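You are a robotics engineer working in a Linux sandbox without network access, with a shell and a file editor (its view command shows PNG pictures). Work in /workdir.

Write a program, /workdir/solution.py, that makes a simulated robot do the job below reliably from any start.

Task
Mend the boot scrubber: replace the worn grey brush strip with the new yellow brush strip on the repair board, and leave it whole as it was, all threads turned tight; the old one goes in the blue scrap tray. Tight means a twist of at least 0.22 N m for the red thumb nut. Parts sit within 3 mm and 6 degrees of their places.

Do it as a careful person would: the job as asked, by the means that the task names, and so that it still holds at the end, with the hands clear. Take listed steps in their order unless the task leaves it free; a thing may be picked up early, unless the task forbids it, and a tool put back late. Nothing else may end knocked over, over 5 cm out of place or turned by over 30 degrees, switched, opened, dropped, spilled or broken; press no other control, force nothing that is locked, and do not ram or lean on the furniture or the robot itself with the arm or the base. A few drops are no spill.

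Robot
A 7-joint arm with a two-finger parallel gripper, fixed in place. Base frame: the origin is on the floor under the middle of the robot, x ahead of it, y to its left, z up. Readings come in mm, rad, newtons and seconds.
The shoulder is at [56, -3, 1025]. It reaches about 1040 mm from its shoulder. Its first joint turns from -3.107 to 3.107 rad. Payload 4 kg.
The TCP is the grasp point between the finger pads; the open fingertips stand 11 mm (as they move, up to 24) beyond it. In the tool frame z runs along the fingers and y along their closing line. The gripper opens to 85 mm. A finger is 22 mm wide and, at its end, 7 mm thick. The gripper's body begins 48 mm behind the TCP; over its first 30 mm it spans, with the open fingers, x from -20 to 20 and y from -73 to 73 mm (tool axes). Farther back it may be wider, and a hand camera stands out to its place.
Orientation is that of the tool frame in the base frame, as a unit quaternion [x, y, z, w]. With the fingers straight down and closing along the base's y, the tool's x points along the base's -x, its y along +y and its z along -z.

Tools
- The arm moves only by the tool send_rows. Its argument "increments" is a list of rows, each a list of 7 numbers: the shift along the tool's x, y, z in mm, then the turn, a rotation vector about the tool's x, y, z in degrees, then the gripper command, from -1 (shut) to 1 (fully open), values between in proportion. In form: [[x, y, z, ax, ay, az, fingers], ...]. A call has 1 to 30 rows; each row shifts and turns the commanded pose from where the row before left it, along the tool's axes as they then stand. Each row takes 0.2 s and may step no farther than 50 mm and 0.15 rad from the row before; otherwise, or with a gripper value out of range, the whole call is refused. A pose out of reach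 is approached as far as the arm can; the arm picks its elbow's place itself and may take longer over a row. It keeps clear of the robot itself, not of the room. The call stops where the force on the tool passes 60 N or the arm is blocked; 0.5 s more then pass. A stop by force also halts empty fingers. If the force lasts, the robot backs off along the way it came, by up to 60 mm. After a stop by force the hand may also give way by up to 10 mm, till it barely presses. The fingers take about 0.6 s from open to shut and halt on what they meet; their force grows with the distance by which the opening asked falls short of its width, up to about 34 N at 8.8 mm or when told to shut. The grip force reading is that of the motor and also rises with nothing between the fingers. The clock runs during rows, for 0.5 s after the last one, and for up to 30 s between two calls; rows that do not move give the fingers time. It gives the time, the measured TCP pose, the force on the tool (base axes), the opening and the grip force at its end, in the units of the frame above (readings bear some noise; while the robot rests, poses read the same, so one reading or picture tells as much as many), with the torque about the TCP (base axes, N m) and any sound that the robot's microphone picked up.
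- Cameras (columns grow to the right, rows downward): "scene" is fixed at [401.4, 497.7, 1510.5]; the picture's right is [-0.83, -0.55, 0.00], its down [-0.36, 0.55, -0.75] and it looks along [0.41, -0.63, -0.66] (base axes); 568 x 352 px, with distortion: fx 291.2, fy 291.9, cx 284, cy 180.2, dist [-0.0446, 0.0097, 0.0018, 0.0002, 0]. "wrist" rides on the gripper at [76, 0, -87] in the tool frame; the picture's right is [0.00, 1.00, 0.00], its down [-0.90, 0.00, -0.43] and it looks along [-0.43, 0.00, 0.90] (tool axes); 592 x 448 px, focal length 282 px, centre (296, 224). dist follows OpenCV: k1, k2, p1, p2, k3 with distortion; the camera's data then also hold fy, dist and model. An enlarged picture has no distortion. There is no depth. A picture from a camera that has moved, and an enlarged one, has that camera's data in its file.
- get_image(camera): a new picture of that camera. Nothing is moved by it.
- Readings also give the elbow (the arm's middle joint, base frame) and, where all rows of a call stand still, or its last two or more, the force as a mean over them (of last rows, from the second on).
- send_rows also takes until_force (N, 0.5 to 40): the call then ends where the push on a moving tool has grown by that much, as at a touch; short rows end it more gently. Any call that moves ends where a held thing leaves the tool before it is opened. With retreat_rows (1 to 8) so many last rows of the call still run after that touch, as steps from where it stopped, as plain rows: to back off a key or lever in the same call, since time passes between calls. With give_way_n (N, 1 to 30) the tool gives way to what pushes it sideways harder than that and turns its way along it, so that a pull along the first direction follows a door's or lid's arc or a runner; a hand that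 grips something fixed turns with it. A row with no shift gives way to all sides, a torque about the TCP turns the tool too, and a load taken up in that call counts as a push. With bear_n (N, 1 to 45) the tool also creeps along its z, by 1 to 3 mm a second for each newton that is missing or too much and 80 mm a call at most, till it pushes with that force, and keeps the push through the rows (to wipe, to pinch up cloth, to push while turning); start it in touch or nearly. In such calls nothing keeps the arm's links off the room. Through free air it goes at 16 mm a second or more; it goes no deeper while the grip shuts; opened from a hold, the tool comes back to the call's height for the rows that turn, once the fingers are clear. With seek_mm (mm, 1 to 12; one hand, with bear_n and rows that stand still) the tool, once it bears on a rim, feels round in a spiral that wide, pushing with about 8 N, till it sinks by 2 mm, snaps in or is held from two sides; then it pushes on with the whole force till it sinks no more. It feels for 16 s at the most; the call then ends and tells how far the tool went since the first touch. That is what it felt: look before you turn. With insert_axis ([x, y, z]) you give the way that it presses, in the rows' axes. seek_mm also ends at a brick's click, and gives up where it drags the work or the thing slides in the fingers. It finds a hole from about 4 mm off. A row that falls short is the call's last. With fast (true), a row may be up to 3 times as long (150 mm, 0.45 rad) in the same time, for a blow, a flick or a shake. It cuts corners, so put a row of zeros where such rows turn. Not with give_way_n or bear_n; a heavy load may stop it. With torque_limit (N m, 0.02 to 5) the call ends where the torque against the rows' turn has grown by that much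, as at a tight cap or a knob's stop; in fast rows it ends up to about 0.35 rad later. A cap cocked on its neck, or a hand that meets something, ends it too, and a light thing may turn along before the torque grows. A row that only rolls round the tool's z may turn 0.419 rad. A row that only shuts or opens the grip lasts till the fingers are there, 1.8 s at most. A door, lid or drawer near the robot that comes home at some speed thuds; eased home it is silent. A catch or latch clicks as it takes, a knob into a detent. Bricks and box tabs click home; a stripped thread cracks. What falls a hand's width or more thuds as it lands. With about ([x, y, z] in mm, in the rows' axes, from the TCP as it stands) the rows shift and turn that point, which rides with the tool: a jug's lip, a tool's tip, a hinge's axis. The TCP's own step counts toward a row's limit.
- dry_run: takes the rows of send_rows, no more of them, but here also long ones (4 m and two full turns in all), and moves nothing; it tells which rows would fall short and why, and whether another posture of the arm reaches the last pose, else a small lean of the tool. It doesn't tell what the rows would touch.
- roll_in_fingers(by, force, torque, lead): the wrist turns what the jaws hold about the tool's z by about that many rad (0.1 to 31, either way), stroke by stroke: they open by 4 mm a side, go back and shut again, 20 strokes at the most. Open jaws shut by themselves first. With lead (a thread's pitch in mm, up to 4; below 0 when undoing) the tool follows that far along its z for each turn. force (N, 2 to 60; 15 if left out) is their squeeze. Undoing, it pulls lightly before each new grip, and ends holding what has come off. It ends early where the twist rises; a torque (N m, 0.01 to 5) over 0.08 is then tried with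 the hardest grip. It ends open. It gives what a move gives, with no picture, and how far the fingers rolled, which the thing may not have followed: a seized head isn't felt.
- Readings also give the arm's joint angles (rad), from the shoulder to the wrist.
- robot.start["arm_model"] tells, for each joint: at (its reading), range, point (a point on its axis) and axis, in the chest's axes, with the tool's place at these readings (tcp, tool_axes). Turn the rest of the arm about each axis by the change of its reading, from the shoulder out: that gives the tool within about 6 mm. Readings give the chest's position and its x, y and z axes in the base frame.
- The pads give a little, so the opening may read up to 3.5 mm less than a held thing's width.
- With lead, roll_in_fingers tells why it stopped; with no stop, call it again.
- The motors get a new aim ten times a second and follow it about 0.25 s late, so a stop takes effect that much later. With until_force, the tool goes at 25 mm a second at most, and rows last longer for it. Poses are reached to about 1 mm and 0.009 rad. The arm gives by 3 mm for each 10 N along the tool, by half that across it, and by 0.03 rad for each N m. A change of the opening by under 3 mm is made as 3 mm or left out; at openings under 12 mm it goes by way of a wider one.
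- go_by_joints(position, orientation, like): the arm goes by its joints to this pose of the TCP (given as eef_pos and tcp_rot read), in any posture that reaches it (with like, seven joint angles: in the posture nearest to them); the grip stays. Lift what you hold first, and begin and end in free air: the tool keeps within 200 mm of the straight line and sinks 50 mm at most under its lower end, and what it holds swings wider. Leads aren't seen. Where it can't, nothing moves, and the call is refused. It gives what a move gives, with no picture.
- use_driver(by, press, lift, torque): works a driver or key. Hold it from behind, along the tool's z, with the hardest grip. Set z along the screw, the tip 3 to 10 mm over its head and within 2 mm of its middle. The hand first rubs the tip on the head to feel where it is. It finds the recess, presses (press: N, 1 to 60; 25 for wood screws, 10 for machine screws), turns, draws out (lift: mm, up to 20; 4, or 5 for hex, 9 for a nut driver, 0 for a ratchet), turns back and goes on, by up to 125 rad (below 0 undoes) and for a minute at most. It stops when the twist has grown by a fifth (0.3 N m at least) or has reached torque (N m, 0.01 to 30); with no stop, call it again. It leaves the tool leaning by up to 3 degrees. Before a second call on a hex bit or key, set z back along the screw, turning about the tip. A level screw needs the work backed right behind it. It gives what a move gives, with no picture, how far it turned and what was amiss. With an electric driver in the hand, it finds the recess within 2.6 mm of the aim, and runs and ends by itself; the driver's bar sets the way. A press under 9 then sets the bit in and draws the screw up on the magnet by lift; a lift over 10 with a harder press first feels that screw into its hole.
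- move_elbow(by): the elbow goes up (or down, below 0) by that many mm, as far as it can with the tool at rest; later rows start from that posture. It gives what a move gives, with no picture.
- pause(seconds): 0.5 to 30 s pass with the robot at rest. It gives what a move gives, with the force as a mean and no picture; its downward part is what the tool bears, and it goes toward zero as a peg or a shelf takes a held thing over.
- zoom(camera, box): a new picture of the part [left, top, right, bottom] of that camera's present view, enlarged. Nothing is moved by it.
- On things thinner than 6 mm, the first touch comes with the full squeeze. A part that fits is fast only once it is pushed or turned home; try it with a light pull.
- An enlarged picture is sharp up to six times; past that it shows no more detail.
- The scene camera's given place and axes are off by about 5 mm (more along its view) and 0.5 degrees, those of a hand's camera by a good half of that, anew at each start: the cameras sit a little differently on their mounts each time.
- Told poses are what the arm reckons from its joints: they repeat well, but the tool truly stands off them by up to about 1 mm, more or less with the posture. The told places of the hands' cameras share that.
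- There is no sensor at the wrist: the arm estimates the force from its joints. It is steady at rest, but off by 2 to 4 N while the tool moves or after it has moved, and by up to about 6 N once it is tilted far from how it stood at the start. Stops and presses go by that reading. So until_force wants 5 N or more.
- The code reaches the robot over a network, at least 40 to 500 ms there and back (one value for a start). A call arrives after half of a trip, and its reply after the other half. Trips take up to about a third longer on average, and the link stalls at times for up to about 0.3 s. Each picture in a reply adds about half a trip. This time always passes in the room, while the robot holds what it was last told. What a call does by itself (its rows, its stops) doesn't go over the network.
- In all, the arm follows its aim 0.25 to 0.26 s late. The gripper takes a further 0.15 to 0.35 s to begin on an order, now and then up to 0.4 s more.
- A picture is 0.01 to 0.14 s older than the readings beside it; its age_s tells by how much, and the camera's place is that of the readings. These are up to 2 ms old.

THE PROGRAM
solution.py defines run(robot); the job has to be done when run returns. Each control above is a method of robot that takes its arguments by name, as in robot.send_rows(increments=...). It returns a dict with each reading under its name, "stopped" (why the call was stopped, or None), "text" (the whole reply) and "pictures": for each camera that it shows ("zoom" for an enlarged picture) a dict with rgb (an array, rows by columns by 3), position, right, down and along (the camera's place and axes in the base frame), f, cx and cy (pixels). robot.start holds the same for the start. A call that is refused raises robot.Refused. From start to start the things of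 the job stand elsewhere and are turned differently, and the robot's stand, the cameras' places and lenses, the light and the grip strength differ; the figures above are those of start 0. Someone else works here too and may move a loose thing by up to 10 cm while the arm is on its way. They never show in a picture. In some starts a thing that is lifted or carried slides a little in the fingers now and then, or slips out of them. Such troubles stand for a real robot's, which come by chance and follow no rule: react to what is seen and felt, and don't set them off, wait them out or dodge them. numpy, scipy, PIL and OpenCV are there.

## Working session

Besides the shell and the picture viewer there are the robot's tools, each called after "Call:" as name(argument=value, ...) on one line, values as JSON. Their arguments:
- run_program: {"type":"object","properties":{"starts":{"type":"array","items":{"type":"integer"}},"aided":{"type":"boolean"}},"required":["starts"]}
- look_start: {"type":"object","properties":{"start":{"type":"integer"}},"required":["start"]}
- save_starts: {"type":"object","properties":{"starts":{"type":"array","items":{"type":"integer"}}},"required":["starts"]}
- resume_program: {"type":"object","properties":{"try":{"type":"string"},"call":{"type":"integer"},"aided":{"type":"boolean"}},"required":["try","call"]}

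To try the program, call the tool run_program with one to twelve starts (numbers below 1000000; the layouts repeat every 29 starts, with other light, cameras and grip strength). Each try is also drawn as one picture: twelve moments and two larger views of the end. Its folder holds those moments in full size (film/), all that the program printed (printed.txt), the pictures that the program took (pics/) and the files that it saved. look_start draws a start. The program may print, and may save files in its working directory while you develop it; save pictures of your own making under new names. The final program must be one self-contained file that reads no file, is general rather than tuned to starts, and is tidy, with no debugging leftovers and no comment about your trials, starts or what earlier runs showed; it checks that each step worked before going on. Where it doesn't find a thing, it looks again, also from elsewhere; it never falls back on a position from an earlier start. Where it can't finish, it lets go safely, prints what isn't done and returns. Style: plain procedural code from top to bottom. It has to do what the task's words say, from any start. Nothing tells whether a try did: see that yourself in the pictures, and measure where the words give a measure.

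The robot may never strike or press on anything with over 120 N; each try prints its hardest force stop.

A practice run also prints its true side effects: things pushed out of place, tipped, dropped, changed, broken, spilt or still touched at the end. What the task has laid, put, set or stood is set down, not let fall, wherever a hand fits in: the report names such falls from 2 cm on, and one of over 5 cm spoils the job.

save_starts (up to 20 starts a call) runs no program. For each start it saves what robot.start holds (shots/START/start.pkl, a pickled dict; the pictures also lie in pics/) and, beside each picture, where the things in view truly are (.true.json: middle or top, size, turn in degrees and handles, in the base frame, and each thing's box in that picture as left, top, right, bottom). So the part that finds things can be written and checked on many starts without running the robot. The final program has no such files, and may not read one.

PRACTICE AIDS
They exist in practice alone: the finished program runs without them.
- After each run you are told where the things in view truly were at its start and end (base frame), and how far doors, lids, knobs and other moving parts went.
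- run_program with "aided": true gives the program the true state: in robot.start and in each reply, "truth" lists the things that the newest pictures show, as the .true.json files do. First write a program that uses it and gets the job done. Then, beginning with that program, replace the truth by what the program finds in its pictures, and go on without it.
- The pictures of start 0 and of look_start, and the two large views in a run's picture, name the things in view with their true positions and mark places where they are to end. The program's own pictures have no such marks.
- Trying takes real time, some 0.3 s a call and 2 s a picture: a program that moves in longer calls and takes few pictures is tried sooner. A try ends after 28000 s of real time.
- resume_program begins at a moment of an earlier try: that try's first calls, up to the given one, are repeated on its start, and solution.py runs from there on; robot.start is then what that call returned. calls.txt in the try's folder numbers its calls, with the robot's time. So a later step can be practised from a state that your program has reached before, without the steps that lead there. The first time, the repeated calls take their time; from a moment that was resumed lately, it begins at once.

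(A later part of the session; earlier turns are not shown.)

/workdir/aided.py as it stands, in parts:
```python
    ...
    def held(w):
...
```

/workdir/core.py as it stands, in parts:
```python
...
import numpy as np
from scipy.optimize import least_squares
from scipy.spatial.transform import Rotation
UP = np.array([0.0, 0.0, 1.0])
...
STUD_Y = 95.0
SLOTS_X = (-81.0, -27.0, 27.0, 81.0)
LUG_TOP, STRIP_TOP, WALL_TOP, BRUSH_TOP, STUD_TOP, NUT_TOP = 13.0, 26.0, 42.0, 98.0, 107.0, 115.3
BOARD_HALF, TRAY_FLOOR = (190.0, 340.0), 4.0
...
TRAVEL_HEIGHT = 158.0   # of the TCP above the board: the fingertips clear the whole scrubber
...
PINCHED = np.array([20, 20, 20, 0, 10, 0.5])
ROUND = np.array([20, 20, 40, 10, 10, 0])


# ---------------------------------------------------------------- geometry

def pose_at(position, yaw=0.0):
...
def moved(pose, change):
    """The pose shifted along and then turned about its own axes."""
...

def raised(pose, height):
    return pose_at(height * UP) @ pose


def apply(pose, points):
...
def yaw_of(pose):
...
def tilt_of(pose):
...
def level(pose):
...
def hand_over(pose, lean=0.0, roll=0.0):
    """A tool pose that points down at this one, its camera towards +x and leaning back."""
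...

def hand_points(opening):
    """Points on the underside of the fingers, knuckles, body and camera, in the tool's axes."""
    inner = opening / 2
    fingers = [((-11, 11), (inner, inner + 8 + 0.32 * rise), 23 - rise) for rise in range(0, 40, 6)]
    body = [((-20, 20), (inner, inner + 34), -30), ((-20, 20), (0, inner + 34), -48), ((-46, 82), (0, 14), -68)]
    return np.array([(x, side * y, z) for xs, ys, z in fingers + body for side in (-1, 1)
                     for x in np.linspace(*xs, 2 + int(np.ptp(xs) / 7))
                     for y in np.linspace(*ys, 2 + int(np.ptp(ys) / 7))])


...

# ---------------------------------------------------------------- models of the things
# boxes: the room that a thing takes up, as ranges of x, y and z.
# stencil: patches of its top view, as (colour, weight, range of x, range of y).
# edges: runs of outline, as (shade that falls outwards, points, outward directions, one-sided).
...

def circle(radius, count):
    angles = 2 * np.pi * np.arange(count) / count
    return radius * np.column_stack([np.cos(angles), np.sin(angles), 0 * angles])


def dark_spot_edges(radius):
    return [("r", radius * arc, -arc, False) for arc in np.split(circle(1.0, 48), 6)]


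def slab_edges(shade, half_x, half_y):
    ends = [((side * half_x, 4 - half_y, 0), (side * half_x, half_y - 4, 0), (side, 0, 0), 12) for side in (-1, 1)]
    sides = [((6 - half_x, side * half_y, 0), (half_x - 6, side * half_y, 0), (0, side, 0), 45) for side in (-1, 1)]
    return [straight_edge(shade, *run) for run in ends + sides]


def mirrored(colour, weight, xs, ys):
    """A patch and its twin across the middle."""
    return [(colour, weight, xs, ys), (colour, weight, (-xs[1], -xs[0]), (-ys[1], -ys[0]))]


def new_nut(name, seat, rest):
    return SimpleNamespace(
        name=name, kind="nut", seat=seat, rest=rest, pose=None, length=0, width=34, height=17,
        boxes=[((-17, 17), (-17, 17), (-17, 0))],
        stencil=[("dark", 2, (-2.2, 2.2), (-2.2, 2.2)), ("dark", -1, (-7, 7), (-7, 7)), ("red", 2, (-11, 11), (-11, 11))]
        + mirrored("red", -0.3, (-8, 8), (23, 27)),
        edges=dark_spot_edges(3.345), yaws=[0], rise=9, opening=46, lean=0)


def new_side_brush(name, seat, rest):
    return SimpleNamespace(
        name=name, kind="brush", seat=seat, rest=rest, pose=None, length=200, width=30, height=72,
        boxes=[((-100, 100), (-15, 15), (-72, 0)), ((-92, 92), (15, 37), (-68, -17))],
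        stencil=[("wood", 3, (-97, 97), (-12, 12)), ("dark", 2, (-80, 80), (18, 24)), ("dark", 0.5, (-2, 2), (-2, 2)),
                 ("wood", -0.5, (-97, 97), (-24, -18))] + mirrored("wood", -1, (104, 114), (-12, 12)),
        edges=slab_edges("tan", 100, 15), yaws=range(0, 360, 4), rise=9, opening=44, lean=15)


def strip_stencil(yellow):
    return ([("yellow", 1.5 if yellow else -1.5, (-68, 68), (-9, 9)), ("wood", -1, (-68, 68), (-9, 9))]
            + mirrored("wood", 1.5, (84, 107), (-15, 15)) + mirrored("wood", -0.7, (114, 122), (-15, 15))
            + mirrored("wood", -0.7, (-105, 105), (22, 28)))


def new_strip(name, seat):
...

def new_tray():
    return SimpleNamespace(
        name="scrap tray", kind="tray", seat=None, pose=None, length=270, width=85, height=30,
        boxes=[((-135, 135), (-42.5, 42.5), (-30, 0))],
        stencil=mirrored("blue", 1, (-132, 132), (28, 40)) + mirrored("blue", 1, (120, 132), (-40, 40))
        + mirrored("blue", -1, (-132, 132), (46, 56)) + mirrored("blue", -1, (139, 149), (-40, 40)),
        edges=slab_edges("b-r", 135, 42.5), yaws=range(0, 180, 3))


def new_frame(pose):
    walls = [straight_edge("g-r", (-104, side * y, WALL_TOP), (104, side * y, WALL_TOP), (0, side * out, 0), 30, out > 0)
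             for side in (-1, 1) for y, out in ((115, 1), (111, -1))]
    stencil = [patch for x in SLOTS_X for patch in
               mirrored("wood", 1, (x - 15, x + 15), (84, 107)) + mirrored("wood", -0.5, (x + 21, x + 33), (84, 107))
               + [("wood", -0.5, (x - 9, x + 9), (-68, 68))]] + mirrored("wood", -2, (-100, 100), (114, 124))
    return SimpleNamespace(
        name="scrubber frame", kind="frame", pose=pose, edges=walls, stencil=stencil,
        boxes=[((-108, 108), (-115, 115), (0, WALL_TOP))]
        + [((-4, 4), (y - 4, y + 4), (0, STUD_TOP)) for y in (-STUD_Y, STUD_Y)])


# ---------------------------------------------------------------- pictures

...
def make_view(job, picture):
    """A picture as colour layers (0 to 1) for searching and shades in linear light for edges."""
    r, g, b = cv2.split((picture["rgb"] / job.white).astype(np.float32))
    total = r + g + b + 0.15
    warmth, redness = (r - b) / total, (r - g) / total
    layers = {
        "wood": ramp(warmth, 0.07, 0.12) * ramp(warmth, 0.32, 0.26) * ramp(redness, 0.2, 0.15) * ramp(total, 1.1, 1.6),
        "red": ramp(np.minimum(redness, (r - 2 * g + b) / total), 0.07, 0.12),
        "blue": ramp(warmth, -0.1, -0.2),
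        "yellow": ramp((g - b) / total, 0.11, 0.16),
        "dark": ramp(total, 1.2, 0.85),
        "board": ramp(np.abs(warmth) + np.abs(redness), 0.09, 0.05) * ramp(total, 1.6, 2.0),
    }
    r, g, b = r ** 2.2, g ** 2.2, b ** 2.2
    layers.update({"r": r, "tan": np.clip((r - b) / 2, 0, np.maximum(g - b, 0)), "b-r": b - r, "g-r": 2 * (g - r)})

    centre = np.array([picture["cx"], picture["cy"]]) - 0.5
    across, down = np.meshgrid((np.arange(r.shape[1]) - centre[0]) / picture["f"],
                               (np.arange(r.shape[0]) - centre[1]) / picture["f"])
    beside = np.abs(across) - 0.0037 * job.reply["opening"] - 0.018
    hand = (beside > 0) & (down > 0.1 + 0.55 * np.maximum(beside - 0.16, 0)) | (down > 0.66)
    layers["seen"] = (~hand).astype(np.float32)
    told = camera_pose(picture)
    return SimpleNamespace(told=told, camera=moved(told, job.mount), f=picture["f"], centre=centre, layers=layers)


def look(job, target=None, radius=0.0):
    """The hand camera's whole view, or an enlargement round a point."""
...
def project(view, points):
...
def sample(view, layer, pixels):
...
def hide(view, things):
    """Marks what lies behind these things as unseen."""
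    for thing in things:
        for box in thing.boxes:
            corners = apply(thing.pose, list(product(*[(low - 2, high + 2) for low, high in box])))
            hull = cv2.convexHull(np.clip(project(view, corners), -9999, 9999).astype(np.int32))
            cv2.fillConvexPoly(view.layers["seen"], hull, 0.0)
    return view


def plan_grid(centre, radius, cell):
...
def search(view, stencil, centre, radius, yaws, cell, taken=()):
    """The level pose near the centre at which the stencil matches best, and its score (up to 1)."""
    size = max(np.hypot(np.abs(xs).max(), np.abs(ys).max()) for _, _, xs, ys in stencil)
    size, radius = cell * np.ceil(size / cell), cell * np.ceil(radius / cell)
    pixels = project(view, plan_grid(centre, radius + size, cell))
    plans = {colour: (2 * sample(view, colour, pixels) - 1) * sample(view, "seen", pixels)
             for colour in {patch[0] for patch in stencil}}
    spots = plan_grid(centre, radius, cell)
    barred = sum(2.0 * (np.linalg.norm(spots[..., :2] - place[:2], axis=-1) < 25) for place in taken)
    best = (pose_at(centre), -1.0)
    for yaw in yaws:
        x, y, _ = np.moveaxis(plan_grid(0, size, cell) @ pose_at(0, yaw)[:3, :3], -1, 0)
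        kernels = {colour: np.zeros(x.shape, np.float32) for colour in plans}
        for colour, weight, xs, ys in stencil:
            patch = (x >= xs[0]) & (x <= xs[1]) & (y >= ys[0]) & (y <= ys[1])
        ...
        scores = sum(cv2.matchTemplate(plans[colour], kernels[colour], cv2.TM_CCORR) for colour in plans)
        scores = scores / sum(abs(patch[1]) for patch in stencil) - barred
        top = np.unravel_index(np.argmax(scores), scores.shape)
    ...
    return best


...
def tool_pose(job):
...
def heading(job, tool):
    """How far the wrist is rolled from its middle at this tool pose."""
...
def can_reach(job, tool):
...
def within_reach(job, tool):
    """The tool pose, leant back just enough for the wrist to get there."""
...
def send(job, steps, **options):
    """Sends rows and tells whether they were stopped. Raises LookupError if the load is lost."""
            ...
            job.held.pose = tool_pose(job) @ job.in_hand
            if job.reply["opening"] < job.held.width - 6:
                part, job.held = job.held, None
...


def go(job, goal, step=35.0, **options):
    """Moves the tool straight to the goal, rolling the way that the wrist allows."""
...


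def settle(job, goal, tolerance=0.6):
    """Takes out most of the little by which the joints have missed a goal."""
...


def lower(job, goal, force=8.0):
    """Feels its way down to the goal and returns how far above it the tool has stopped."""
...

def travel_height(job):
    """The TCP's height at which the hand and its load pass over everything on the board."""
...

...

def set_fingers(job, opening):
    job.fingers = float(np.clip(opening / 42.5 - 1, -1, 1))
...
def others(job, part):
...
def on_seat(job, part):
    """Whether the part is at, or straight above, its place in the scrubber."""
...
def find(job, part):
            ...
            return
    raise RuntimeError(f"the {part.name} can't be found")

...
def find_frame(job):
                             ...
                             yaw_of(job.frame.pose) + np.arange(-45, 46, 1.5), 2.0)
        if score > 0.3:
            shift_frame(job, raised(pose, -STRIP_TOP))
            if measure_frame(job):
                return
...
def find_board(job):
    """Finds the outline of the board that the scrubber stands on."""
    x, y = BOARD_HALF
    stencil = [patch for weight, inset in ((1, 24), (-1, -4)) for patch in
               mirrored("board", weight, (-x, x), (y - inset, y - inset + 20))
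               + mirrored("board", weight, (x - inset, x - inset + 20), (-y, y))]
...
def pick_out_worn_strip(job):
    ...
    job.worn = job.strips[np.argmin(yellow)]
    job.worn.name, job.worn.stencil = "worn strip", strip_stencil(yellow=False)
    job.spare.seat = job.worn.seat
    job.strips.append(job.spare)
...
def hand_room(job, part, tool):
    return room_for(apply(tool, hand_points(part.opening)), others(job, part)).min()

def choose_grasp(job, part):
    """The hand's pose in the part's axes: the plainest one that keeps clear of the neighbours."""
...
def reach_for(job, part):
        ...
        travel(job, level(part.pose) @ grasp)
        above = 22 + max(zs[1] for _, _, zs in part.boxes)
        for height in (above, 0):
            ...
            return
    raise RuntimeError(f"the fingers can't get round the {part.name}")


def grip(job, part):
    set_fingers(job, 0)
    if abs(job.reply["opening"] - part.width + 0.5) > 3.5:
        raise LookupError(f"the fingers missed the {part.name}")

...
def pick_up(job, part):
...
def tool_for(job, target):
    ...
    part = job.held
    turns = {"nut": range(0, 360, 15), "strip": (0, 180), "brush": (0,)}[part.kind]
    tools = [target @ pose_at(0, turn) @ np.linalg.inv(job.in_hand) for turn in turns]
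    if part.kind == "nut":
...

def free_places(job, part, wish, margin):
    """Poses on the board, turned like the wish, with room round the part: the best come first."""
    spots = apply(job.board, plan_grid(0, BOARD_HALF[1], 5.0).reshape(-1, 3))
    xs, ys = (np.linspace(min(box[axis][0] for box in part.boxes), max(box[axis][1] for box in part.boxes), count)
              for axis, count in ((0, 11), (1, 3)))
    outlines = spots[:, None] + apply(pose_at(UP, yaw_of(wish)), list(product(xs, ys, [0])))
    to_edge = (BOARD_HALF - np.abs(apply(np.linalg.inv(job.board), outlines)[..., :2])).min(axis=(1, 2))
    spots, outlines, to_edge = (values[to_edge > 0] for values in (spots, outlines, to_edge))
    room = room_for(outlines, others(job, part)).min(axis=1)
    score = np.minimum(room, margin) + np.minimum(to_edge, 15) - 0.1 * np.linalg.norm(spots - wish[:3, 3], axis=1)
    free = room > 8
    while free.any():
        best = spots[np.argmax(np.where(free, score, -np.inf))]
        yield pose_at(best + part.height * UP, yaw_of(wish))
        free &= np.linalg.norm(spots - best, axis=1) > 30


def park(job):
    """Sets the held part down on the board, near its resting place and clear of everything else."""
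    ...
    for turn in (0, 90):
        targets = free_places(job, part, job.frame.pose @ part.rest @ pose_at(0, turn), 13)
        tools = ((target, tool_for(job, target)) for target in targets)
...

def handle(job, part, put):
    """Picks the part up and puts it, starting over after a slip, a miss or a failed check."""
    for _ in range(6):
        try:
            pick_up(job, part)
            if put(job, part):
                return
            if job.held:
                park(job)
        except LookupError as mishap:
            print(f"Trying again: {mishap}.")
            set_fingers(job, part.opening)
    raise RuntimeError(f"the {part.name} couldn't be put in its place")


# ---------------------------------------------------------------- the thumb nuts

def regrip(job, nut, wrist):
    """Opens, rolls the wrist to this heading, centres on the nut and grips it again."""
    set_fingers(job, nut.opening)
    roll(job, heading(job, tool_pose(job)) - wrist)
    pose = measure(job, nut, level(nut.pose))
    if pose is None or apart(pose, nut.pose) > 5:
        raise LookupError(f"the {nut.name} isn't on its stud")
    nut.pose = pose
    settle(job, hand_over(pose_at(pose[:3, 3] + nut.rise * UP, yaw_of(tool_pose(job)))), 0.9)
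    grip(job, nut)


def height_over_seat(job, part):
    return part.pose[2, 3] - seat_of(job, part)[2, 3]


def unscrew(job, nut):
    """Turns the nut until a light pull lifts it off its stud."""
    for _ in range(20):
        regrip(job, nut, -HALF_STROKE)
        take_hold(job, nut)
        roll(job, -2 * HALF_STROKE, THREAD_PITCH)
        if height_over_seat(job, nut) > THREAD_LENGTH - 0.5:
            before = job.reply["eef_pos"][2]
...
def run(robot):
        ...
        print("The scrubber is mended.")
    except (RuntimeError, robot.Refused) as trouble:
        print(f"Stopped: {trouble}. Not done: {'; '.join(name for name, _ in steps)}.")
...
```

View /workdir/tmp/s.png

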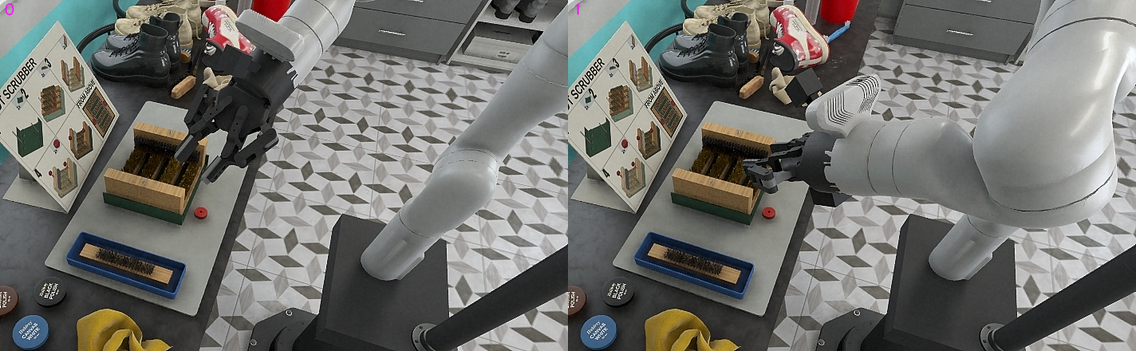

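```bash
cd /workdir && python3 - <<'EOF'
s=open('core.py').read()
def rep(a,b,n=1):
    global s
    assert s.count(a)>=1,a
    if n==1: assert s.count(a)==1,(a,s.count(a))
    s=s.replace(a,b)
def between(a,b,new):
    global s
    i=s.index(a); j=s.index(b,i); s=s[:i]+new+s[j:]

rep('from scipy.optimize import least_squares','from scipy.optimize import least_squares, minimize')
rep('''LUG_TOP, STRIP_TOP, WALL_TOP, BRUSH_TOP''','''PLATE_TOP, LUG_TOP, STRIP_TOP, WALL_TOP, BRUSH_TOP''')
rep('''= 13.0, 26.0, 42.0''','''= 8.0, 13.0, 26.0, 42.0''')
rep('''ROUND = np.array([20, 20, 40, 10, 10, 0])
''','''ROUND = np.array([20, 20, 40, 10, 10, 0])

# The ways that a part can rest, as turns from upright; each group is a quarter turn from the one before.
STANCES = [[(0, 0, 0)], [(0, 90, 0), (0, -90, 0)], [(90, 0, 0), (-90, 0, 0), (180, 0, 0)]]
''')
rep('''def raised(pose, height):''','''def turned(rotation):
    return moved(np.eye(4), (0, 0, 0, *rotation))


def raised(pose, height):''')
between('def hand_points(opening):','# ---------------------------------------------------------------- models','''def circle(radius, count):
    angles = 2 * np.pi * np.arange(count) / count
    return radius * np.column_stack([np.cos(angles), np.sin(angles), 0 * angles])


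def fingertip(opening):
    """How far beyond the TCP the fingers end."""
    return 24 - 13 * (opening / 85) ** 2.6


def hand_points(opening, width):
    """Points on the fingers, body, camera and wrist of a hand about to close on this width."""
    inner = opening / 2
    fingers = [((-11, 11), (inner, inner + 8 + 0.32 * rise), fingertip(width) - rise) for rise in range(0, 40, 6)]
    body = [((-20, 20), (inner, inner + 34), -30), ((-20, 20), (0, inner + 34), -48), ((-46, 82), (0, 14), -68)]
    hand = [(x, side * y, z) for xs, ys, z in fingers + body for side in (-1, 1)
            for x in np.linspace(*xs, 2 + int(np.ptp(xs) / 7)) for y in np.linspace(*ys, 2 + int(np.ptp(ys) / 7))]
    wrist = [circle(40 if z > -130 else 52, 12) + z * UP for z in range(-90, -370, -20)]
    return np.vstack([hand, *wrist, list(product([95], (-45, 0, 45), (-100, -140, -180)))])


def corners(thing):
    """The outermost points of a thing, in its own axes."""
    if thing.kind == "nut":
        return np.vstack([circle(xs[1], 24) + z * UP for _, xs, _, zs in thing.boxes for z in zs])
    return np.vstack([list(product(*box)) for _, *box in thing.boxes]).astype(float)


def room_for(points, things):
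    """Each point's distance from the nearest of the things; below 0 inside one."""
    room = np.full(points.shape[:-1], np.inf)
    for thing in things:
        local = np.moveaxis(apply(np.linalg.inv(thing.pose), points), -1, 0)
        for _, *box in thing.boxes:
            beyond = np.stack([np.maximum(low - values, values - high) for values, (low, high) in zip(local, box)])
            distance = np.linalg.norm(np.maximum(beyond, 0), axis=0) + np.minimum(beyond.max(axis=0), 0)
            room = np.minimum(room, distance)
    return room


''')
rep('''# boxes: the room that a thing takes up, as ranges of x, y and z.
''','''# boxes: what a thing is made of, as (colour, range of x, of y, of z); a nut's are rounded about z.
# turns: the turns about z that leave it as it was.
# pinches: where it can be gripped however it lies, as (pose with y from pad to pad, width).
''')
between('def circle(radius, count):\n    angles = 2 * np.pi * np.arange(count) / count\n    return radius * np.column_stack([np.cos(angles), np.sin(angles), 0 * angles])\n\n\ndef dark_spot','def dark_spot_edges','')
rep('''        boxes=[((-17, 17), (-17, 17), (-17, 0))],
''','''        boxes=[("red", (-17, 17), (-17, 17), (-9, 0)), ("red", (-8, 8), (-8, 8), (-17, 0)),
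               ("black", (-3.3, 3.3), (-3.3, 3.3), (-17.1, 0.1))],
        turns=range(0, 360, 15), pinches=[(pose_at(z * UP), 34) for z in (-4.5, -7)],
''')
rep('''        boxes=[((-100, 100), (-15, 15), (-72, 0)), ((-92, 92), (15, 37), (-68, -17))],
''','''        boxes=[("wood", (-100, 100), (-15, 15), (-72, 0)), ("black", (-92, 92), (15, 36), (-68, -17))],
        turns=[0], pinches=[(pose_at((x, 0, -8)), 30) for x in range(-80, 81, 20)]
        + [(pose_at((x, 0, -36)) @ turned((90, 0, 0)), 72) for x in range(-80, 81, 20)],
''')
between('def strip_stencil(yellow):','def new_tray():','''def new_strip(name, seat, bristles="yellow"):
    stencil = [("yellow", 1.5 if bristles == "yellow" else -1.5, (-68, 68), (-9, 9)), ("wood", -1, (-68, 68), (-9, 9))]
    return SimpleNamespace(
        name=name, kind="strip", seat=seat, rest=pose_at((-45, -290, 0)), pose=None, length=220, width=36, height=18,
        boxes=[("wood", (-110, 110), (-18, 18), (-18, 0)), (bristles, (-76, 76), (-14, 14), (0, 21))],
        turns=[0, 180], pinches=[(pose_at((x, 0, -9)), 36) for x in range(-90, 91, 18)]
        + [(pose_at((x, 0, -9)) @ turned((90, 0, 0)), 18) for x in (-95, 95)],
        stencil=stencil + mirrored("wood", 1.5, (84, 107), (-15, 15)) + mirrored("wood", -0.7, (114, 122), (-15, 15))
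        + mirrored("wood", -0.7, (-105, 105), (22, 28)),
        edges=slab_edges("tan", 110, 18), yaws=range(0, 180, 4), rise=12, opening=42, lean=20)


''')
rep('''        boxes=[((-135, 135), (-42.5, 42.5), (-30, 0))],
''','''        boxes=[("blue", (-135, 135), (-42.5, 42.5), (-30, TRAY_FLOOR - 30))]
        + mirrored("blue", (-135, 135), (39.5, 42.5), (-30, 0)) + mirrored("blue", (132, 135), (-42.5, 42.5), (-30, 0)),
''')
between('        boxes=[((-108, 108), (-115, 115), (0, WALL_TOP))]','# ---------------------------------------------------------------- pictures','''        boxes=[("black", (-108, 108), (-115, 115), (0, PLATE_TOP))]
        + mirrored("black", (-108, 108), (111, 115), (0, WALL_TOP))
        + mirrored("black", (-3, 3), (STUD_Y - 3, STUD_Y + 3), (0, STUD_TOP)))


def new_board():
    x, y = BOARD_HALF
    stencil = [patch for weight, inset in ((1, 24), (-1, -4)) for patch in
               mirrored("board", (-x, x), (y - inset, y - inset + 20), weight)
               + mirrored("board", (x - inset, x - inset + 20), (-y, y), weight)]
    return SimpleNamespace(name="repair board", kind="board", pose=None, stencil=stencil,
                           boxes=[("board", (-x, x), (-y, y), (-10, 0))])


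''')
# patches become (colour, xs, ys, weight), so that boxes and patches share mirrored()
import re
num=r'(-?[\d.]+|1\.5 if bristles == "yellow" else -1\.5)'
rng=r'(\([^()]*\))'
s=re.sub(r'\(("(?:wood|dark|red|blue|yellow)"), '+num+', '+rng+', '+rng+r'\)',r'(\1, \3, \4, \2)',s)
rep('''def mirrored(colour, weight, xs, ys):
    """A patch and its twin across the middle."""
    return [(colour, weight, xs, ys), (colour, weight, (-xs[1], -xs[0]), (-ys[1], -ys[0]))]''','''def mirrored(colour, xs, ys, rest):
    """A box or a patch, and its twin across the middle."""
    return [(colour, xs, ys, rest), (colour, (-xs[1], -xs[0]), (-ys[1], -ys[0]), rest)]''')
rep('as (colour, weight, range of x, range of y)','as (colour, range of x, range of y, weight)')
rep('for _, _, xs, ys in stencil)','for _, xs, ys, _ in stencil)')
rep('for colour, weight, xs, ys in stencil:','for colour, xs, ys, weight in stencil:')
rep('sum(abs(patch[1]) for patch in stencil)','sum(abs(patch[3]) for patch in stencil)')
rep('''    r, g, b = r ** 2.2''','''    layers["black"] = layers["dark"] * (1 - layers["yellow"])
    r, g, b = r ** 2.2''')
rep('''        for box in thing.boxes:
            corners = apply(thing.pose, list(product(*[(low - 2, high + 2) for low, high in box])))
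            hull = cv2.convexHull(np.clip(project(view, corners), -9999, 9999).astype(np.int32))''','''        for _, *box in thing.boxes:
            points = apply(thing.pose, list(product(*[(low - 2, high + 2) for low, high in box])))
            hull = cv2.convexHull(np.clip(project(view, points), -9999, 9999).astype(np.int32))''')
rep('job.reply["opening"] < job.held.width - 6','job.reply["opening"] < job.gripped - 6')
between('def go(job, goal, step=35.0','def settle(','''def path(job, start, goal, step=35.0, turn_step=7.5):
    """Tool poses on the straight way to the goal, rolling the way that the wrist allows."""
    turn = start[:3, :3].T @ goal[:3, :3]
    twist = np.degrees(np.arctan2(turn[1, 0] - turn[0, 1], turn[0, 0] + turn[1, 1]))
    swing = Rotation.from_matrix(turn @ pose_at(0, -twist)[:3, :3]).as_rotvec(degrees=True)
    twist += 360 * round((heading(job, start) - heading(job, goal) - twist) / 360)
    shift = start[:3, :3].T @ (goal[:3, 3] - start[:3, 3])
    count = 1 + int(max(np.linalg.norm(shift) / step, np.hypot(np.linalg.norm(swing), twist) / turn_step))
    return [moved(start, [*shift * t, *swing * t]) @ pose_at(0, twist * t) for t in np.linspace(0, 1, count + 1)]


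def steps_along(poses):
    hops = [np.linalg.inv(before) @ after for before, after in zip(poses, poses[1:])]
    return [[*hop[:3, 3], *Rotation.from_matrix(hop[:3, :3]).as_rotvec(degrees=True)] for hop in hops]


def go(job, goal, step=35.0, **options):
    """Moves the tool straight to the goal and tells whether it was stopped."""
    return send(job, steps_along(path(job, tool_pose(job), within_reach(job, goal), step)) + [np.zeros(6)], **options)


''')
between('def travel_height(job):','def set_fingers(','''def travel_height(job, tools):
    """The TCP's height at which the hand and its load, turned like these poses, pass over everything."""
    load = np.zeros((1, 3)) if job.held is None else apply(job.in_hand, corners(job.held))
    hang = max(26, -min((load @ tool[2, :3]).min() for tool in tools))
    top = max(apply(thing.pose, corners(thing))[:, 2].max() for thing in others(job, job.held))
    return max(job.frame.pose[2, 3] + TRAVEL_HEIGHT, top + 17 + hang)


def rise(job, height=None):
    tool = tool_pose(job)
    gap = (height or travel_height(job, [tool])) - tool[2, 3]
    if gap > 3:
        go(job, raised(tool, gap), step=12.0 if job.held else 25.0)


def travel(job, goal):
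    """Goes up and over to the goal, or to the travel height above it."""
    height = travel_height(job, path(job, tool_pose(job), goal))
    rise(job, height)
    if go(job, raised(goal, max(height - goal[2, 3], 0)), step=30.0):
        raise RuntimeError(f"the arm was stopped on its way: {job.reply['stopped']}")


''')
rep('''raise RuntimeError(f"the {part.name} can't be found")''','''raise LookupError(f"the {part.name} isn't standing anywhere in sight")''')
between('    x, y = BOARD_HALF\n    stencil = [patch for weight, inset in ((1, 24), (-1, -4)) for patch in\n               mirrored("board", weight','        if score > 0.3:\n            return\n    raise RuntimeError("the repair','''    job.board = new_board()
    for back, height in ((110, 270), (150, 330), (60, 330)):
        travel(job, hand_over(job.frame.pose @ pose_at((-back, 0, height)), lean=20))
        job.board.pose, score = search(look(job), job.board.stencil, job.frame.pose[:3, 3], 200,
                                       yaw_of(job.frame.pose) + np.arange(-90, 90, 2), 4.0)
''')
rep('''    job.worn.name, job.worn.stencil = "worn strip", strip_stencil(yellow=False)
''','''    grey = new_strip("worn strip", None, "black")
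    job.worn.name, job.worn.stencil, job.worn.boxes = grey.name, grey.stencil, grey.boxes
''')
rep('hand_points(part.opening))','hand_points(part.opening, part.width))')
rep('above = 22 + max(zs[1] for _, _, zs in part.boxes)','above = 22 + corners(part)[:, 2].max()')
rep('''raise RuntimeError(f"the fingers can't get round''','''raise LookupError(f"the fingers can't get round''')
rep('''def grip(job, part):
    set_fingers(job, 0)
    if abs(job.reply["opening"] - part.width + 0.5) > 3.5:
''','''def grip(job, part, width=None):
    set_fingers(job, 0)
    job.gripped = width or part.width
    if abs(job.reply["opening"] - job.gripped + 0.5) > 3.5:
''')
rep('''    turns = {"nut": range(0, 360, 15), "strip": (0, 180), "brush": (0,)}[part.kind]
''','')
rep('np.linalg.inv(job.in_hand) for turn in turns]','np.linalg.inv(job.in_hand) for turn in part.turns]')
between('def free_places(','def park(job)','''def free_places(job, part, wish, margin):
    """Poses on the board, turned like the wish, with room round the part: the best come first."""
    spots = apply(job.board.pose, plan_grid(0, BOARD_HALF[1], 5.0).reshape(-1, 3))
    lattice = product(*map(np.linspace, corners(part).min(axis=0), corners(part).max(axis=0), (11, 3, 3)))
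    outlines = spots[:, None] + np.unique((list(lattice) @ wish[:3, :3].T * [1, 1, 0]).round(), axis=0) + UP
    to_edge = (BOARD_HALF - np.abs(apply(np.linalg.inv(job.board.pose), outlines)[..., :2])).min(axis=(1, 2))
    spots, outlines, to_edge = (values[to_edge > 0] for values in (spots, outlines, to_edge))
    room = room_for(outlines, others(job, part)).min(axis=1)
    score = np.minimum(room, margin) + np.minimum(to_edge, margin) - 0.1 * np.linalg.norm(spots - wish[:3, 3], axis=1)
    free = room > 8
    while free.any():
        best = spots[np.argmax(np.where(free, score, -np.inf))]
        yield pose_at(best - wish[:3, 3] - (corners(part) @ wish[2, :3]).min() * UP) @ wish
        free &= np.linalg.norm(spots - best, axis=1) > 30


''')
rep('pose_at(0, turn), 13)','pose_at(0, turn), 14)')
between('def handle(job, part, put):','# ---------------------------------------------------------------- the thumb nuts','''def handle(job, part, put):
    """Picks the part up and puts it, starting over after a slip, a miss or a failed check."""
    for attempt in range(8):
        try:
            if attempt > 0:
                stand_up(job, part)
            pick_up(job, part)
            if put(job, part):
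                return
            if job.held:
                park(job)
        except LookupError as mishap:
            print(f"Trying again: {mishap}.")
            set_fingers(job, part.opening)
    raise RuntimeError(f"the {part.name} couldn't be put in its place")


# ---------------------------------------------------------------- finding a part that has fallen

def cast(eyes, rays, thing, pose):
    """For each ray (a column), how far it runs to the thing, or infinity, and which box it meets."""
    back = np.linalg.inv(pose).astype(np.float32)
    eyes, rays = back[:3, :3] @ eyes + back[:3, 3:], back[:3, :3] @ rays
    if thing.kind == "nut":
        normals = np.vstack([circle(1.0, 12)[:6], UP]).astype(np.float32)
        eyes, rays = normals @ eyes, normals @ rays
    reach, met = np.full(rays.shape[1], np.inf, np.float32), np.zeros(rays.shape[1], int)
    for index, (_, xs, ys, zs) in enumerate(thing.boxes):
        bounds = np.array([xs] * (len(rays) - 2) + [ys, zs], np.float32).T[..., None]
        first, second = (bounds - eyes) / (rays + 1e-9)
        entry = np.minimum(first, second).max(axis=0)
        hit = entry < np.minimum(np.maximum(first, second).min(axis=0), reach)
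        reach[hit], met[hit] = entry[hit], index
    return reach, met


def gather_rays(job, part, centre, radius):
    """Rays through a ball round the centre from views on all sides, and what each of them shows.

    A ray has the distance to the known thing that it ends on, and for each box of the part a gain:
    by how much that box's colour would suit it better than the known thing's.
    """
    gathered = []
    for back, aside, lean in ((50, 0, 20), (50, 170, 20), (230, 0, 45), (50, -170, 20), (-30, 0, 10)):
        x, y, _ = apply(np.linalg.inv(job.board.pose), centre) + (-back, aside, 0)
        place = (min(x, BOARD_HALF[0] - 60), np.clip(y, 20 - BOARD_HALF[1], BOARD_HALF[1] - 20), 245)
        travel(job, hand_over(job.board.pose @ pose_at(place), lean))
        view = look(job, centre, 1.2 * radius)
        eye = view.camera[:3, 3]
        across = np.random.default_rng(0).uniform(-radius, radius, (12000, 2)) @ view.camera[:3, :2].T
        pixels = project(view, centre + across)[:, None]
        seen = sample(view, "seen", pixels)[:, 0] > 0.9
        rays = (centre + across - eye)[seen].T
        rays, eyes = rays / np.linalg.norm(rays, axis=0), np.tile(eye[:, None], seen.sum())

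        def colours(thing):
            return np.array([sample(view, box[0], pixels)[seen, 0] for box in thing.boxes])

        depth, explained = np.full(seen.sum(), 9999.0), np.full(seen.sum(), 0.7)
        for thing in [job.board] + others(job, part):
            reach, met = cast(eyes, rays, thing, thing.pose)
            explained = np.where(reach < depth, np.choose(met, colours(thing)), explained)
            depth = np.minimum(reach, depth)
        gathered.append(np.vstack([eyes, rays, depth, colours(part) - explained]))
    return np.random.default_rng(0).permutation(np.hstack(gathered), axis=1).astype(np.float32)


def fit_to_rays(job, part, table):
    """The pose, turned any way, in which the part explains most, and the mean gain of its rays."""
    hull = corners(part)
    middle = pose_at((hull.min(axis=0) + hull.max(axis=0)) / 2)
    size = np.linalg.norm(hull - middle[:3, 3], axis=1).max()
    units = np.array([0.15 * size] * 3 + [20] * 3)

    def gains(pose, count):
        reach, met = cast(table[:3, :count], table[3:6, :count], part, pose)
        hits = np.flatnonzero(reach < table[6, :count] + 3)
        return table[7 + met[hits], hits]

    def worth(pose, count):
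        sunk = max(job.board.pose[2, 3] - apply(pose, hull)[:, 2].min(), 0)
        total = gains(pose, count).sum()
        return total - abs(total) * (sunk / size) ** 2 * 4

    def polish(pose, count, stride, budget):
        def trial(change):
            return moved(pose @ middle, change * units) @ np.linalg.inv(middle)
        simplex = np.vstack([np.eye(6), -np.full(6, 0.3)]) * stride
        fit = minimize(lambda change: -worth(trial(change), count), np.zeros(6), method="Nelder-Mead",
                       options={"initial_simplex": simplex, "maxfev": budget})
        return trial(fit.x)

    rng = np.random.default_rng(0)
    odd = table[:, table[7] > 0.5]
    if odd.shape[1] < 20:
        return None, 0.0
    poses = []
    for ray in odd.T[rng.integers(odd.shape[1], size=3000)]:
        pose = turned(Rotation.random(random_state=rng).as_rotvec(degrees=True))
        inside = apply(pose, [rng.uniform(*span) for span in part.boxes[0][1:]])
        height = job.board.pose[2, 3] + rng.exponential(35)
        poses.append(pose_at(ray[:3] + ray[3:6] * (height - ray[2]) / ray[5] - inside) @ pose)
    for keep, count, stride, budget in ((30, 5000, 1, 150), (10, 15000, 1, 200), (4, 30000, 0.4, 200), (1, 60000, 0.15, 300)):
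        poses = sorted(poses, key=lambda pose: -worth(pose, count))[:keep]
        poses = [polish(pose, count, stride, budget) for pose in poses]
    return poses[0], gains(poses[0], 60000).sum() / max(len(gains(poses[0], 60000)), 50)


def locate(job, part):
    """Finds the part however it lies: first round where it was last seen, then all over the board."""
    for place in [part.pose[:3, 3]] + [apply(job.board.pose, (0, y, 0)) for y in (-200, 200, 0)]:
        centre = np.append(place[:2], job.board.pose[2, 3] + 30)
        for radius in (200, 30 + part.length / 2):
            pose, gain = fit_to_rays(job, part, gather_rays(job, part, centre, radius))
            if gain < 0.25:
                break
            centre = apply(pose, -part.height / 2 * UP)
        else:
            part.pose = pose
            return
    raise RuntimeError(f"the {part.name} can't be found")


# ---------------------------------------------------------------- standing a fallen part up again

def backed(tool, distance):
    return tool @ pose_at(-distance * UP)


def lean_of(tools):
    return np.degrees(np.arccos(np.clip(-tools[..., 2, 2], -1, 1)))


def can_work(job, part, tool, points, least_room):
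    """Whether the arm gets to a leaning tool pose, clear of the things on the board and over the board."""
    hand = apply(tool, points)
    x, y, height = apply(np.linalg.inv(job.board.pose), hand).T
    outside = (x > BOARD_HALF[0] + 25) | (np.abs(y) > BOARD_HALF[1] + 25)
    if (abs(heading(job, tool)) > 150 or not can_reach(job, backed(tool, 30)) or np.any(outside & (height < 260))
            or room_for(hand, others(job, part)).min() < least_room):
        return False
    way = path(job, tool_pose(job), raised(backed(tool, 30), 100), 200, 30) + [tool]
    return "short" not in job.robot.dry_run(increments=[[*map(float, step), 0.0] for step in steps_along(way)])["text"]


def pinches_between(job, part, pose, stances):
    """The pinches with which the part can go from this pose to one of these stances, the best first."""
    spins = np.array([turned((0, angle, 0)) @ pose_at(0, flip) for angle in range(0, 360, 5) for flip in (0, 180)])
    ways = []
    for (spot, width), rotation, turn in product(part.pinches, stances, part.turns):
        points = hand_points(width + 12, width)
        stance, start = turned(rotation), pose @ pose_at(0, turn)
        ends = [raised(stance, -apply(stance, corners(part))[:, 2].min()), raised(start, -job.board.pose[2, 3])]
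        leans = np.array([lean_of(end @ spot @ spins) for end in ends])
        usable = leans.max(axis=0) < 66
        for x, inset in product(range(-8, 9, 4), (4, 7, 10)):
            grasps = spot @ spins[usable] @ pose_at((-x, 0, inset - fingertip(width)))
            floor = np.min([(end @ grasps)[:, 2, :3] @ points.T + (end @ grasps)[:, 2, 3:] for end in ends], axis=(0, 2))
            costs = (0.0004 * (leans[:, usable] ** 2).sum(axis=0) + 0.03 * abs(spot[0, 3])
                     - 0.5 * min(inset, 11 - abs(x)) - np.minimum(floor, 3.5))
            ways += [SimpleNamespace(cost=cost, grasp=grasp, start=start, stance=stance, width=width, points=points)
                     for cost, grasp in zip(costs[floor > 1], grasps[floor > 1])]
    itself = SimpleNamespace(pose=np.eye(4), boxes=part.boxes)
    ways.sort(key=lambda way: way.cost)
    return (way for way in ways if room_for(apply(way.grasp, way.points), [itself]).min() > 2)


def place_for(job, part, way, better):
    """A free pose for the part in the way's stance, from which a better stance can be reached in turn."""
    for turn in (0, 180, 90, 270, 45, 135, 225, 315):
        wish = job.frame.pose @ part.rest @ pose_at(0, turn) @ way.stance
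        for target in islice(free_places(job, part, wish, 50), 25):
            if can_work(job, part, target @ way.grasp, way.points, 5) and (not better or any(
                    can_work(job, part, onward.start @ onward.grasp, onward.points, 8)
                    for onward in islice(pinches_between(job, part, target, better), 20))):
                return target
    return None


def plan_turn(job, part):
    """A pinch and a place that bring the part upright, or else as near to it as one move can."""
    for rank, least_room in product(range(len(STANCES)), (5, 1)):
        ways = (way for way in pinches_between(job, part, part.pose, STANCES[rank])
                if can_work(job, part, way.start @ way.grasp, way.points, least_room))
        for way in islice(ways, 2):
            way.target = place_for(job, part, way, sum(STANCES[:rank], []))
            if way.target is not None:
                return way
    return None


def turn_over(job, part, way):
    """Takes the part with a leaning hand and sets it down in its new stance."""
    tool = way.start @ way.grasp
    set_fingers(job, way.width + 12)
    travel(job, backed(tool, 60))
    for distance in (60, 20, 0):
        if lower(job, backed(tool, distance)) > 4:
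            raise LookupError(f"the fingers can't get round the {part.name}")
        if distance < 60:
            settle(job, backed(tool, distance))
    grip(job, part, way.width)
    job.held, job.in_hand = part, np.linalg.inv(way.grasp)
    tool = way.target @ way.grasp
    travel(job, tool)
    lower(job, raised(tool, 12))
    settle(job, raised(tool, 12))
    lower(job, raised(tool, -10), force=5.0)
    job.held = None
    set_fingers(job, way.width + 12)
    go(job, backed(tool_pose(job), 50), step=10.0)


def stand_up(job, part):
    """Finds a part that may have fallen, and turns it until it stands in its seat or on the board."""
    for _ in range(6):
        locate(job, part)
        if on_seat(job, part) and tilt_of(part.pose) < 8:
            part.pose = raised(level(part.pose), part.height * (part.pose[2, 2] < 0))
            return
        on_board = abs(part.pose[2, 3] - job.board.pose[2, 3] - part.height) < 4
        if on_board and part.pose[2, 2] > 0.98 and hand_room(job, part, level(part.pose) @ choose_grasp(job, part)) > 0:
            return
        way = plan_turn(job, part)
        if way is None:
            return
        turn_over(job, part, way)
    raise LookupError(f"the {part.name} won't stand up")


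''')
rep('except (RuntimeError, robot.Refused) as trouble','except (RuntimeError, LookupError, robot.Refused) as trouble')
open('core.py','w').write(s)
EOF
python3 -m pyflakes core.py; sed -n '/^def mirrored/,/^# ---.*pictures/p' core.py; grep -n '"wood", (' core.py | tail -3
```

```text
def mirrored(colour, xs, ys, rest):
    """A box or a patch, and its twin across the middle."""
    return [(colour, xs, ys, rest), (colour, (-xs[1], -xs[0]), (-ys[1], -ys[0]), rest)]


def new_nut(name, seat, rest):
    return SimpleNamespace(
        name=name, kind="nut", seat=seat, rest=rest, pose=None, length=0, width=34, height=17,
        boxes=[("red", (-17, 17), (-17, 17), (-9, 0)), ("red", (-8, 8), (-8, 8), (-17, 0)),
               ("black", (-3.3, 3.3), (-3.3, 3.3), (-17.1, 0.1))],
        turns=range(0, 360, 15), pinches=[(pose_at(z * UP), 34) for z in (-4.5, -7)],
        stencil=[("dark", (-2.2, 2.2), (-2.2, 2.2), 2), ("dark", (-7, 7), (-7, 7), -1), ("red", (-11, 11), (-11, 11), 2)]
        + mirrored("red", (-8, 8), (23, 27), -0.3),
        edges=dark_spot_edges(3.345), yaws=[0], rise=9, opening=46, lean=0)


def new_side_brush(name, seat, rest):
    return SimpleNamespace(
        name=name, kind="brush", seat=seat, rest=rest, pose=None, length=200, width=30, height=72,
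        boxes=[("wood", (-100, 100), (-15, 15), (-72, 0)), ("black", (-92, 92), (15, 36), (-68, -17))],
        turns=[0], pinches=[(pose_at((x, 0, -8)), 30) for x in range(-80, 81, 20)]
        + [(pose_at((x, 0, -36)) @ turned((90, 0, 0)), 72) for x in range(-80, 81, 20)],
        stencil=[("wood", (-97, 97), (-12, 12), 3), ("dark", (-80, 80), (18, 24), 2), ("dark", (-2, 2), (-2, 2), 0.5),
                 ("wood", (-97, 97), (-24, -18), -0.5)] + mirrored("wood", (104, 114), (-12, 12), -1),
        edges=slab_edges("tan", 100, 15), yaws=range(0, 360, 4), rise=9, opening=44, lean=15)


def new_strip(name, seat, bristles="yellow"):
    stencil = [("yellow", (-68, 68), (-9, 9), 1.5 if bristles == "yellow" else -1.5), ("wood", (-68, 68), (-9, 9), -1)]
    return SimpleNamespace(
        name=name, kind="strip", seat=seat, rest=pose_at((-45, -290, 0)), pose=None, length=220, width=36, height=18,
        boxes=[("wood", (-110, 110), (-18, 18), (-18, 0)), (bristles, (-76, 76), (-14, 14), (0, 21))],
        turns=[0, 180], pinches=[(pose_at((x, 0, -9)), 36) for x in range(-90, 91, 18)]
        + [(pose_at((x, 0, -9)) @ turned((90, 0, 0)), 18) for x in (-95, 95)],
        stencil=stencil + mirrored("wood", (84, 107), (-15, 15), 1.5) + mirrored("wood", (114, 122), (-15, 15), -0.7)
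        + mirrored("wood", (-105, 105), (22, 28), -0.7),
        edges=slab_edges("tan", 110, 18), yaws=range(0, 180, 4), rise=12, opening=42, lean=20)


def new_tray():
    return SimpleNamespace(
        name="scrap tray", kind="tray", seat=None, pose=None, length=270, width=85, height=30,
        boxes=[("blue", (-135, 135), (-42.5, 42.5), (-30, TRAY_FLOOR - 30))]
        + mirrored("blue", (-135, 135), (39.5, 42.5), (-30, 0)) + mirrored("blue", (132, 135), (-42.5, 42.5), (-30, 0)),
        stencil=mirrored("blue", (-132, 132), (28, 40), 1) + mirrored("blue", (120, 132), (-40, 40), 1)
        + mirrored("blue", (-132, 132), (46, 56), -1) + mirrored("blue", (139, 149), (-40, 40), -1),
        edges=slab_edges("b-r", 135, 42.5), yaws=range(0, 180, 3))


def new_frame(pose):
    walls = [straight_edge("g-r", (-104, side * y, WALL_TOP), (104, side * y, WALL_TOP), (0, side * out, 0), 30, out > 0)
             for side in (-1, 1) for y, out in ((115, 1), (111, -1))]
    stencil = [patch for x in SLOTS_X for patch in
               mirrored("wood", (x - 15, x + 15), (84, 107), 1) + mirrored("wood", (x + 21, x + 33), (84, 107), -0.5)
               + [("wood", (x - 9, x + 9), (-68, 68), -0.5)]] + mirrored("wood", (-100, 100), (114, 124), -2)
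    return SimpleNamespace(
        name="scrubber frame", kind="frame", pose=pose, edges=walls, stencil=stencil,
        boxes=[("black", (-108, 108), (-115, 115), (0, PLATE_TOP))]
        + mirrored("black", (-108, 108), (111, 115), (0, WALL_TOP))
        + mirrored("black", (-3, 3), (STUD_Y - 3, STUD_Y + 3), (0, STUD_TOP)))


def new_board():
    x, y = BOARD_HALF
    stencil = [patch for weight, inset in ((1, 24), (-1, -4)) for patch in
               mirrored("board", (-x, x), (y - inset, y - inset + 20), weight)
               + mirrored("board", (x - inset, x - inset + 20), (-y, y), weight)]
    return SimpleNamespace(name="repair board", kind="board", pose=None, stencil=stencil,
                           boxes=[("board", (-x, x), (-y, y), (-10, 0))])


# ---------------------------------------------------------------- pictures
219:               + [("wood", (x - 9, x + 9), (-68, 68), -0.5)]] + mirrored("wood", (-100, 100), (114, 124), -2)
1203:    stencil = [("wood", (-0.5, 2.5), (-2, 2), -2), ("wood", (-5, -2.5), (-3, 3), 1)]
1204:    stencil += mirrored("wood", (-2, 2), (4.5, 7), 0.5)
python3.13: No module named pyflakes
```

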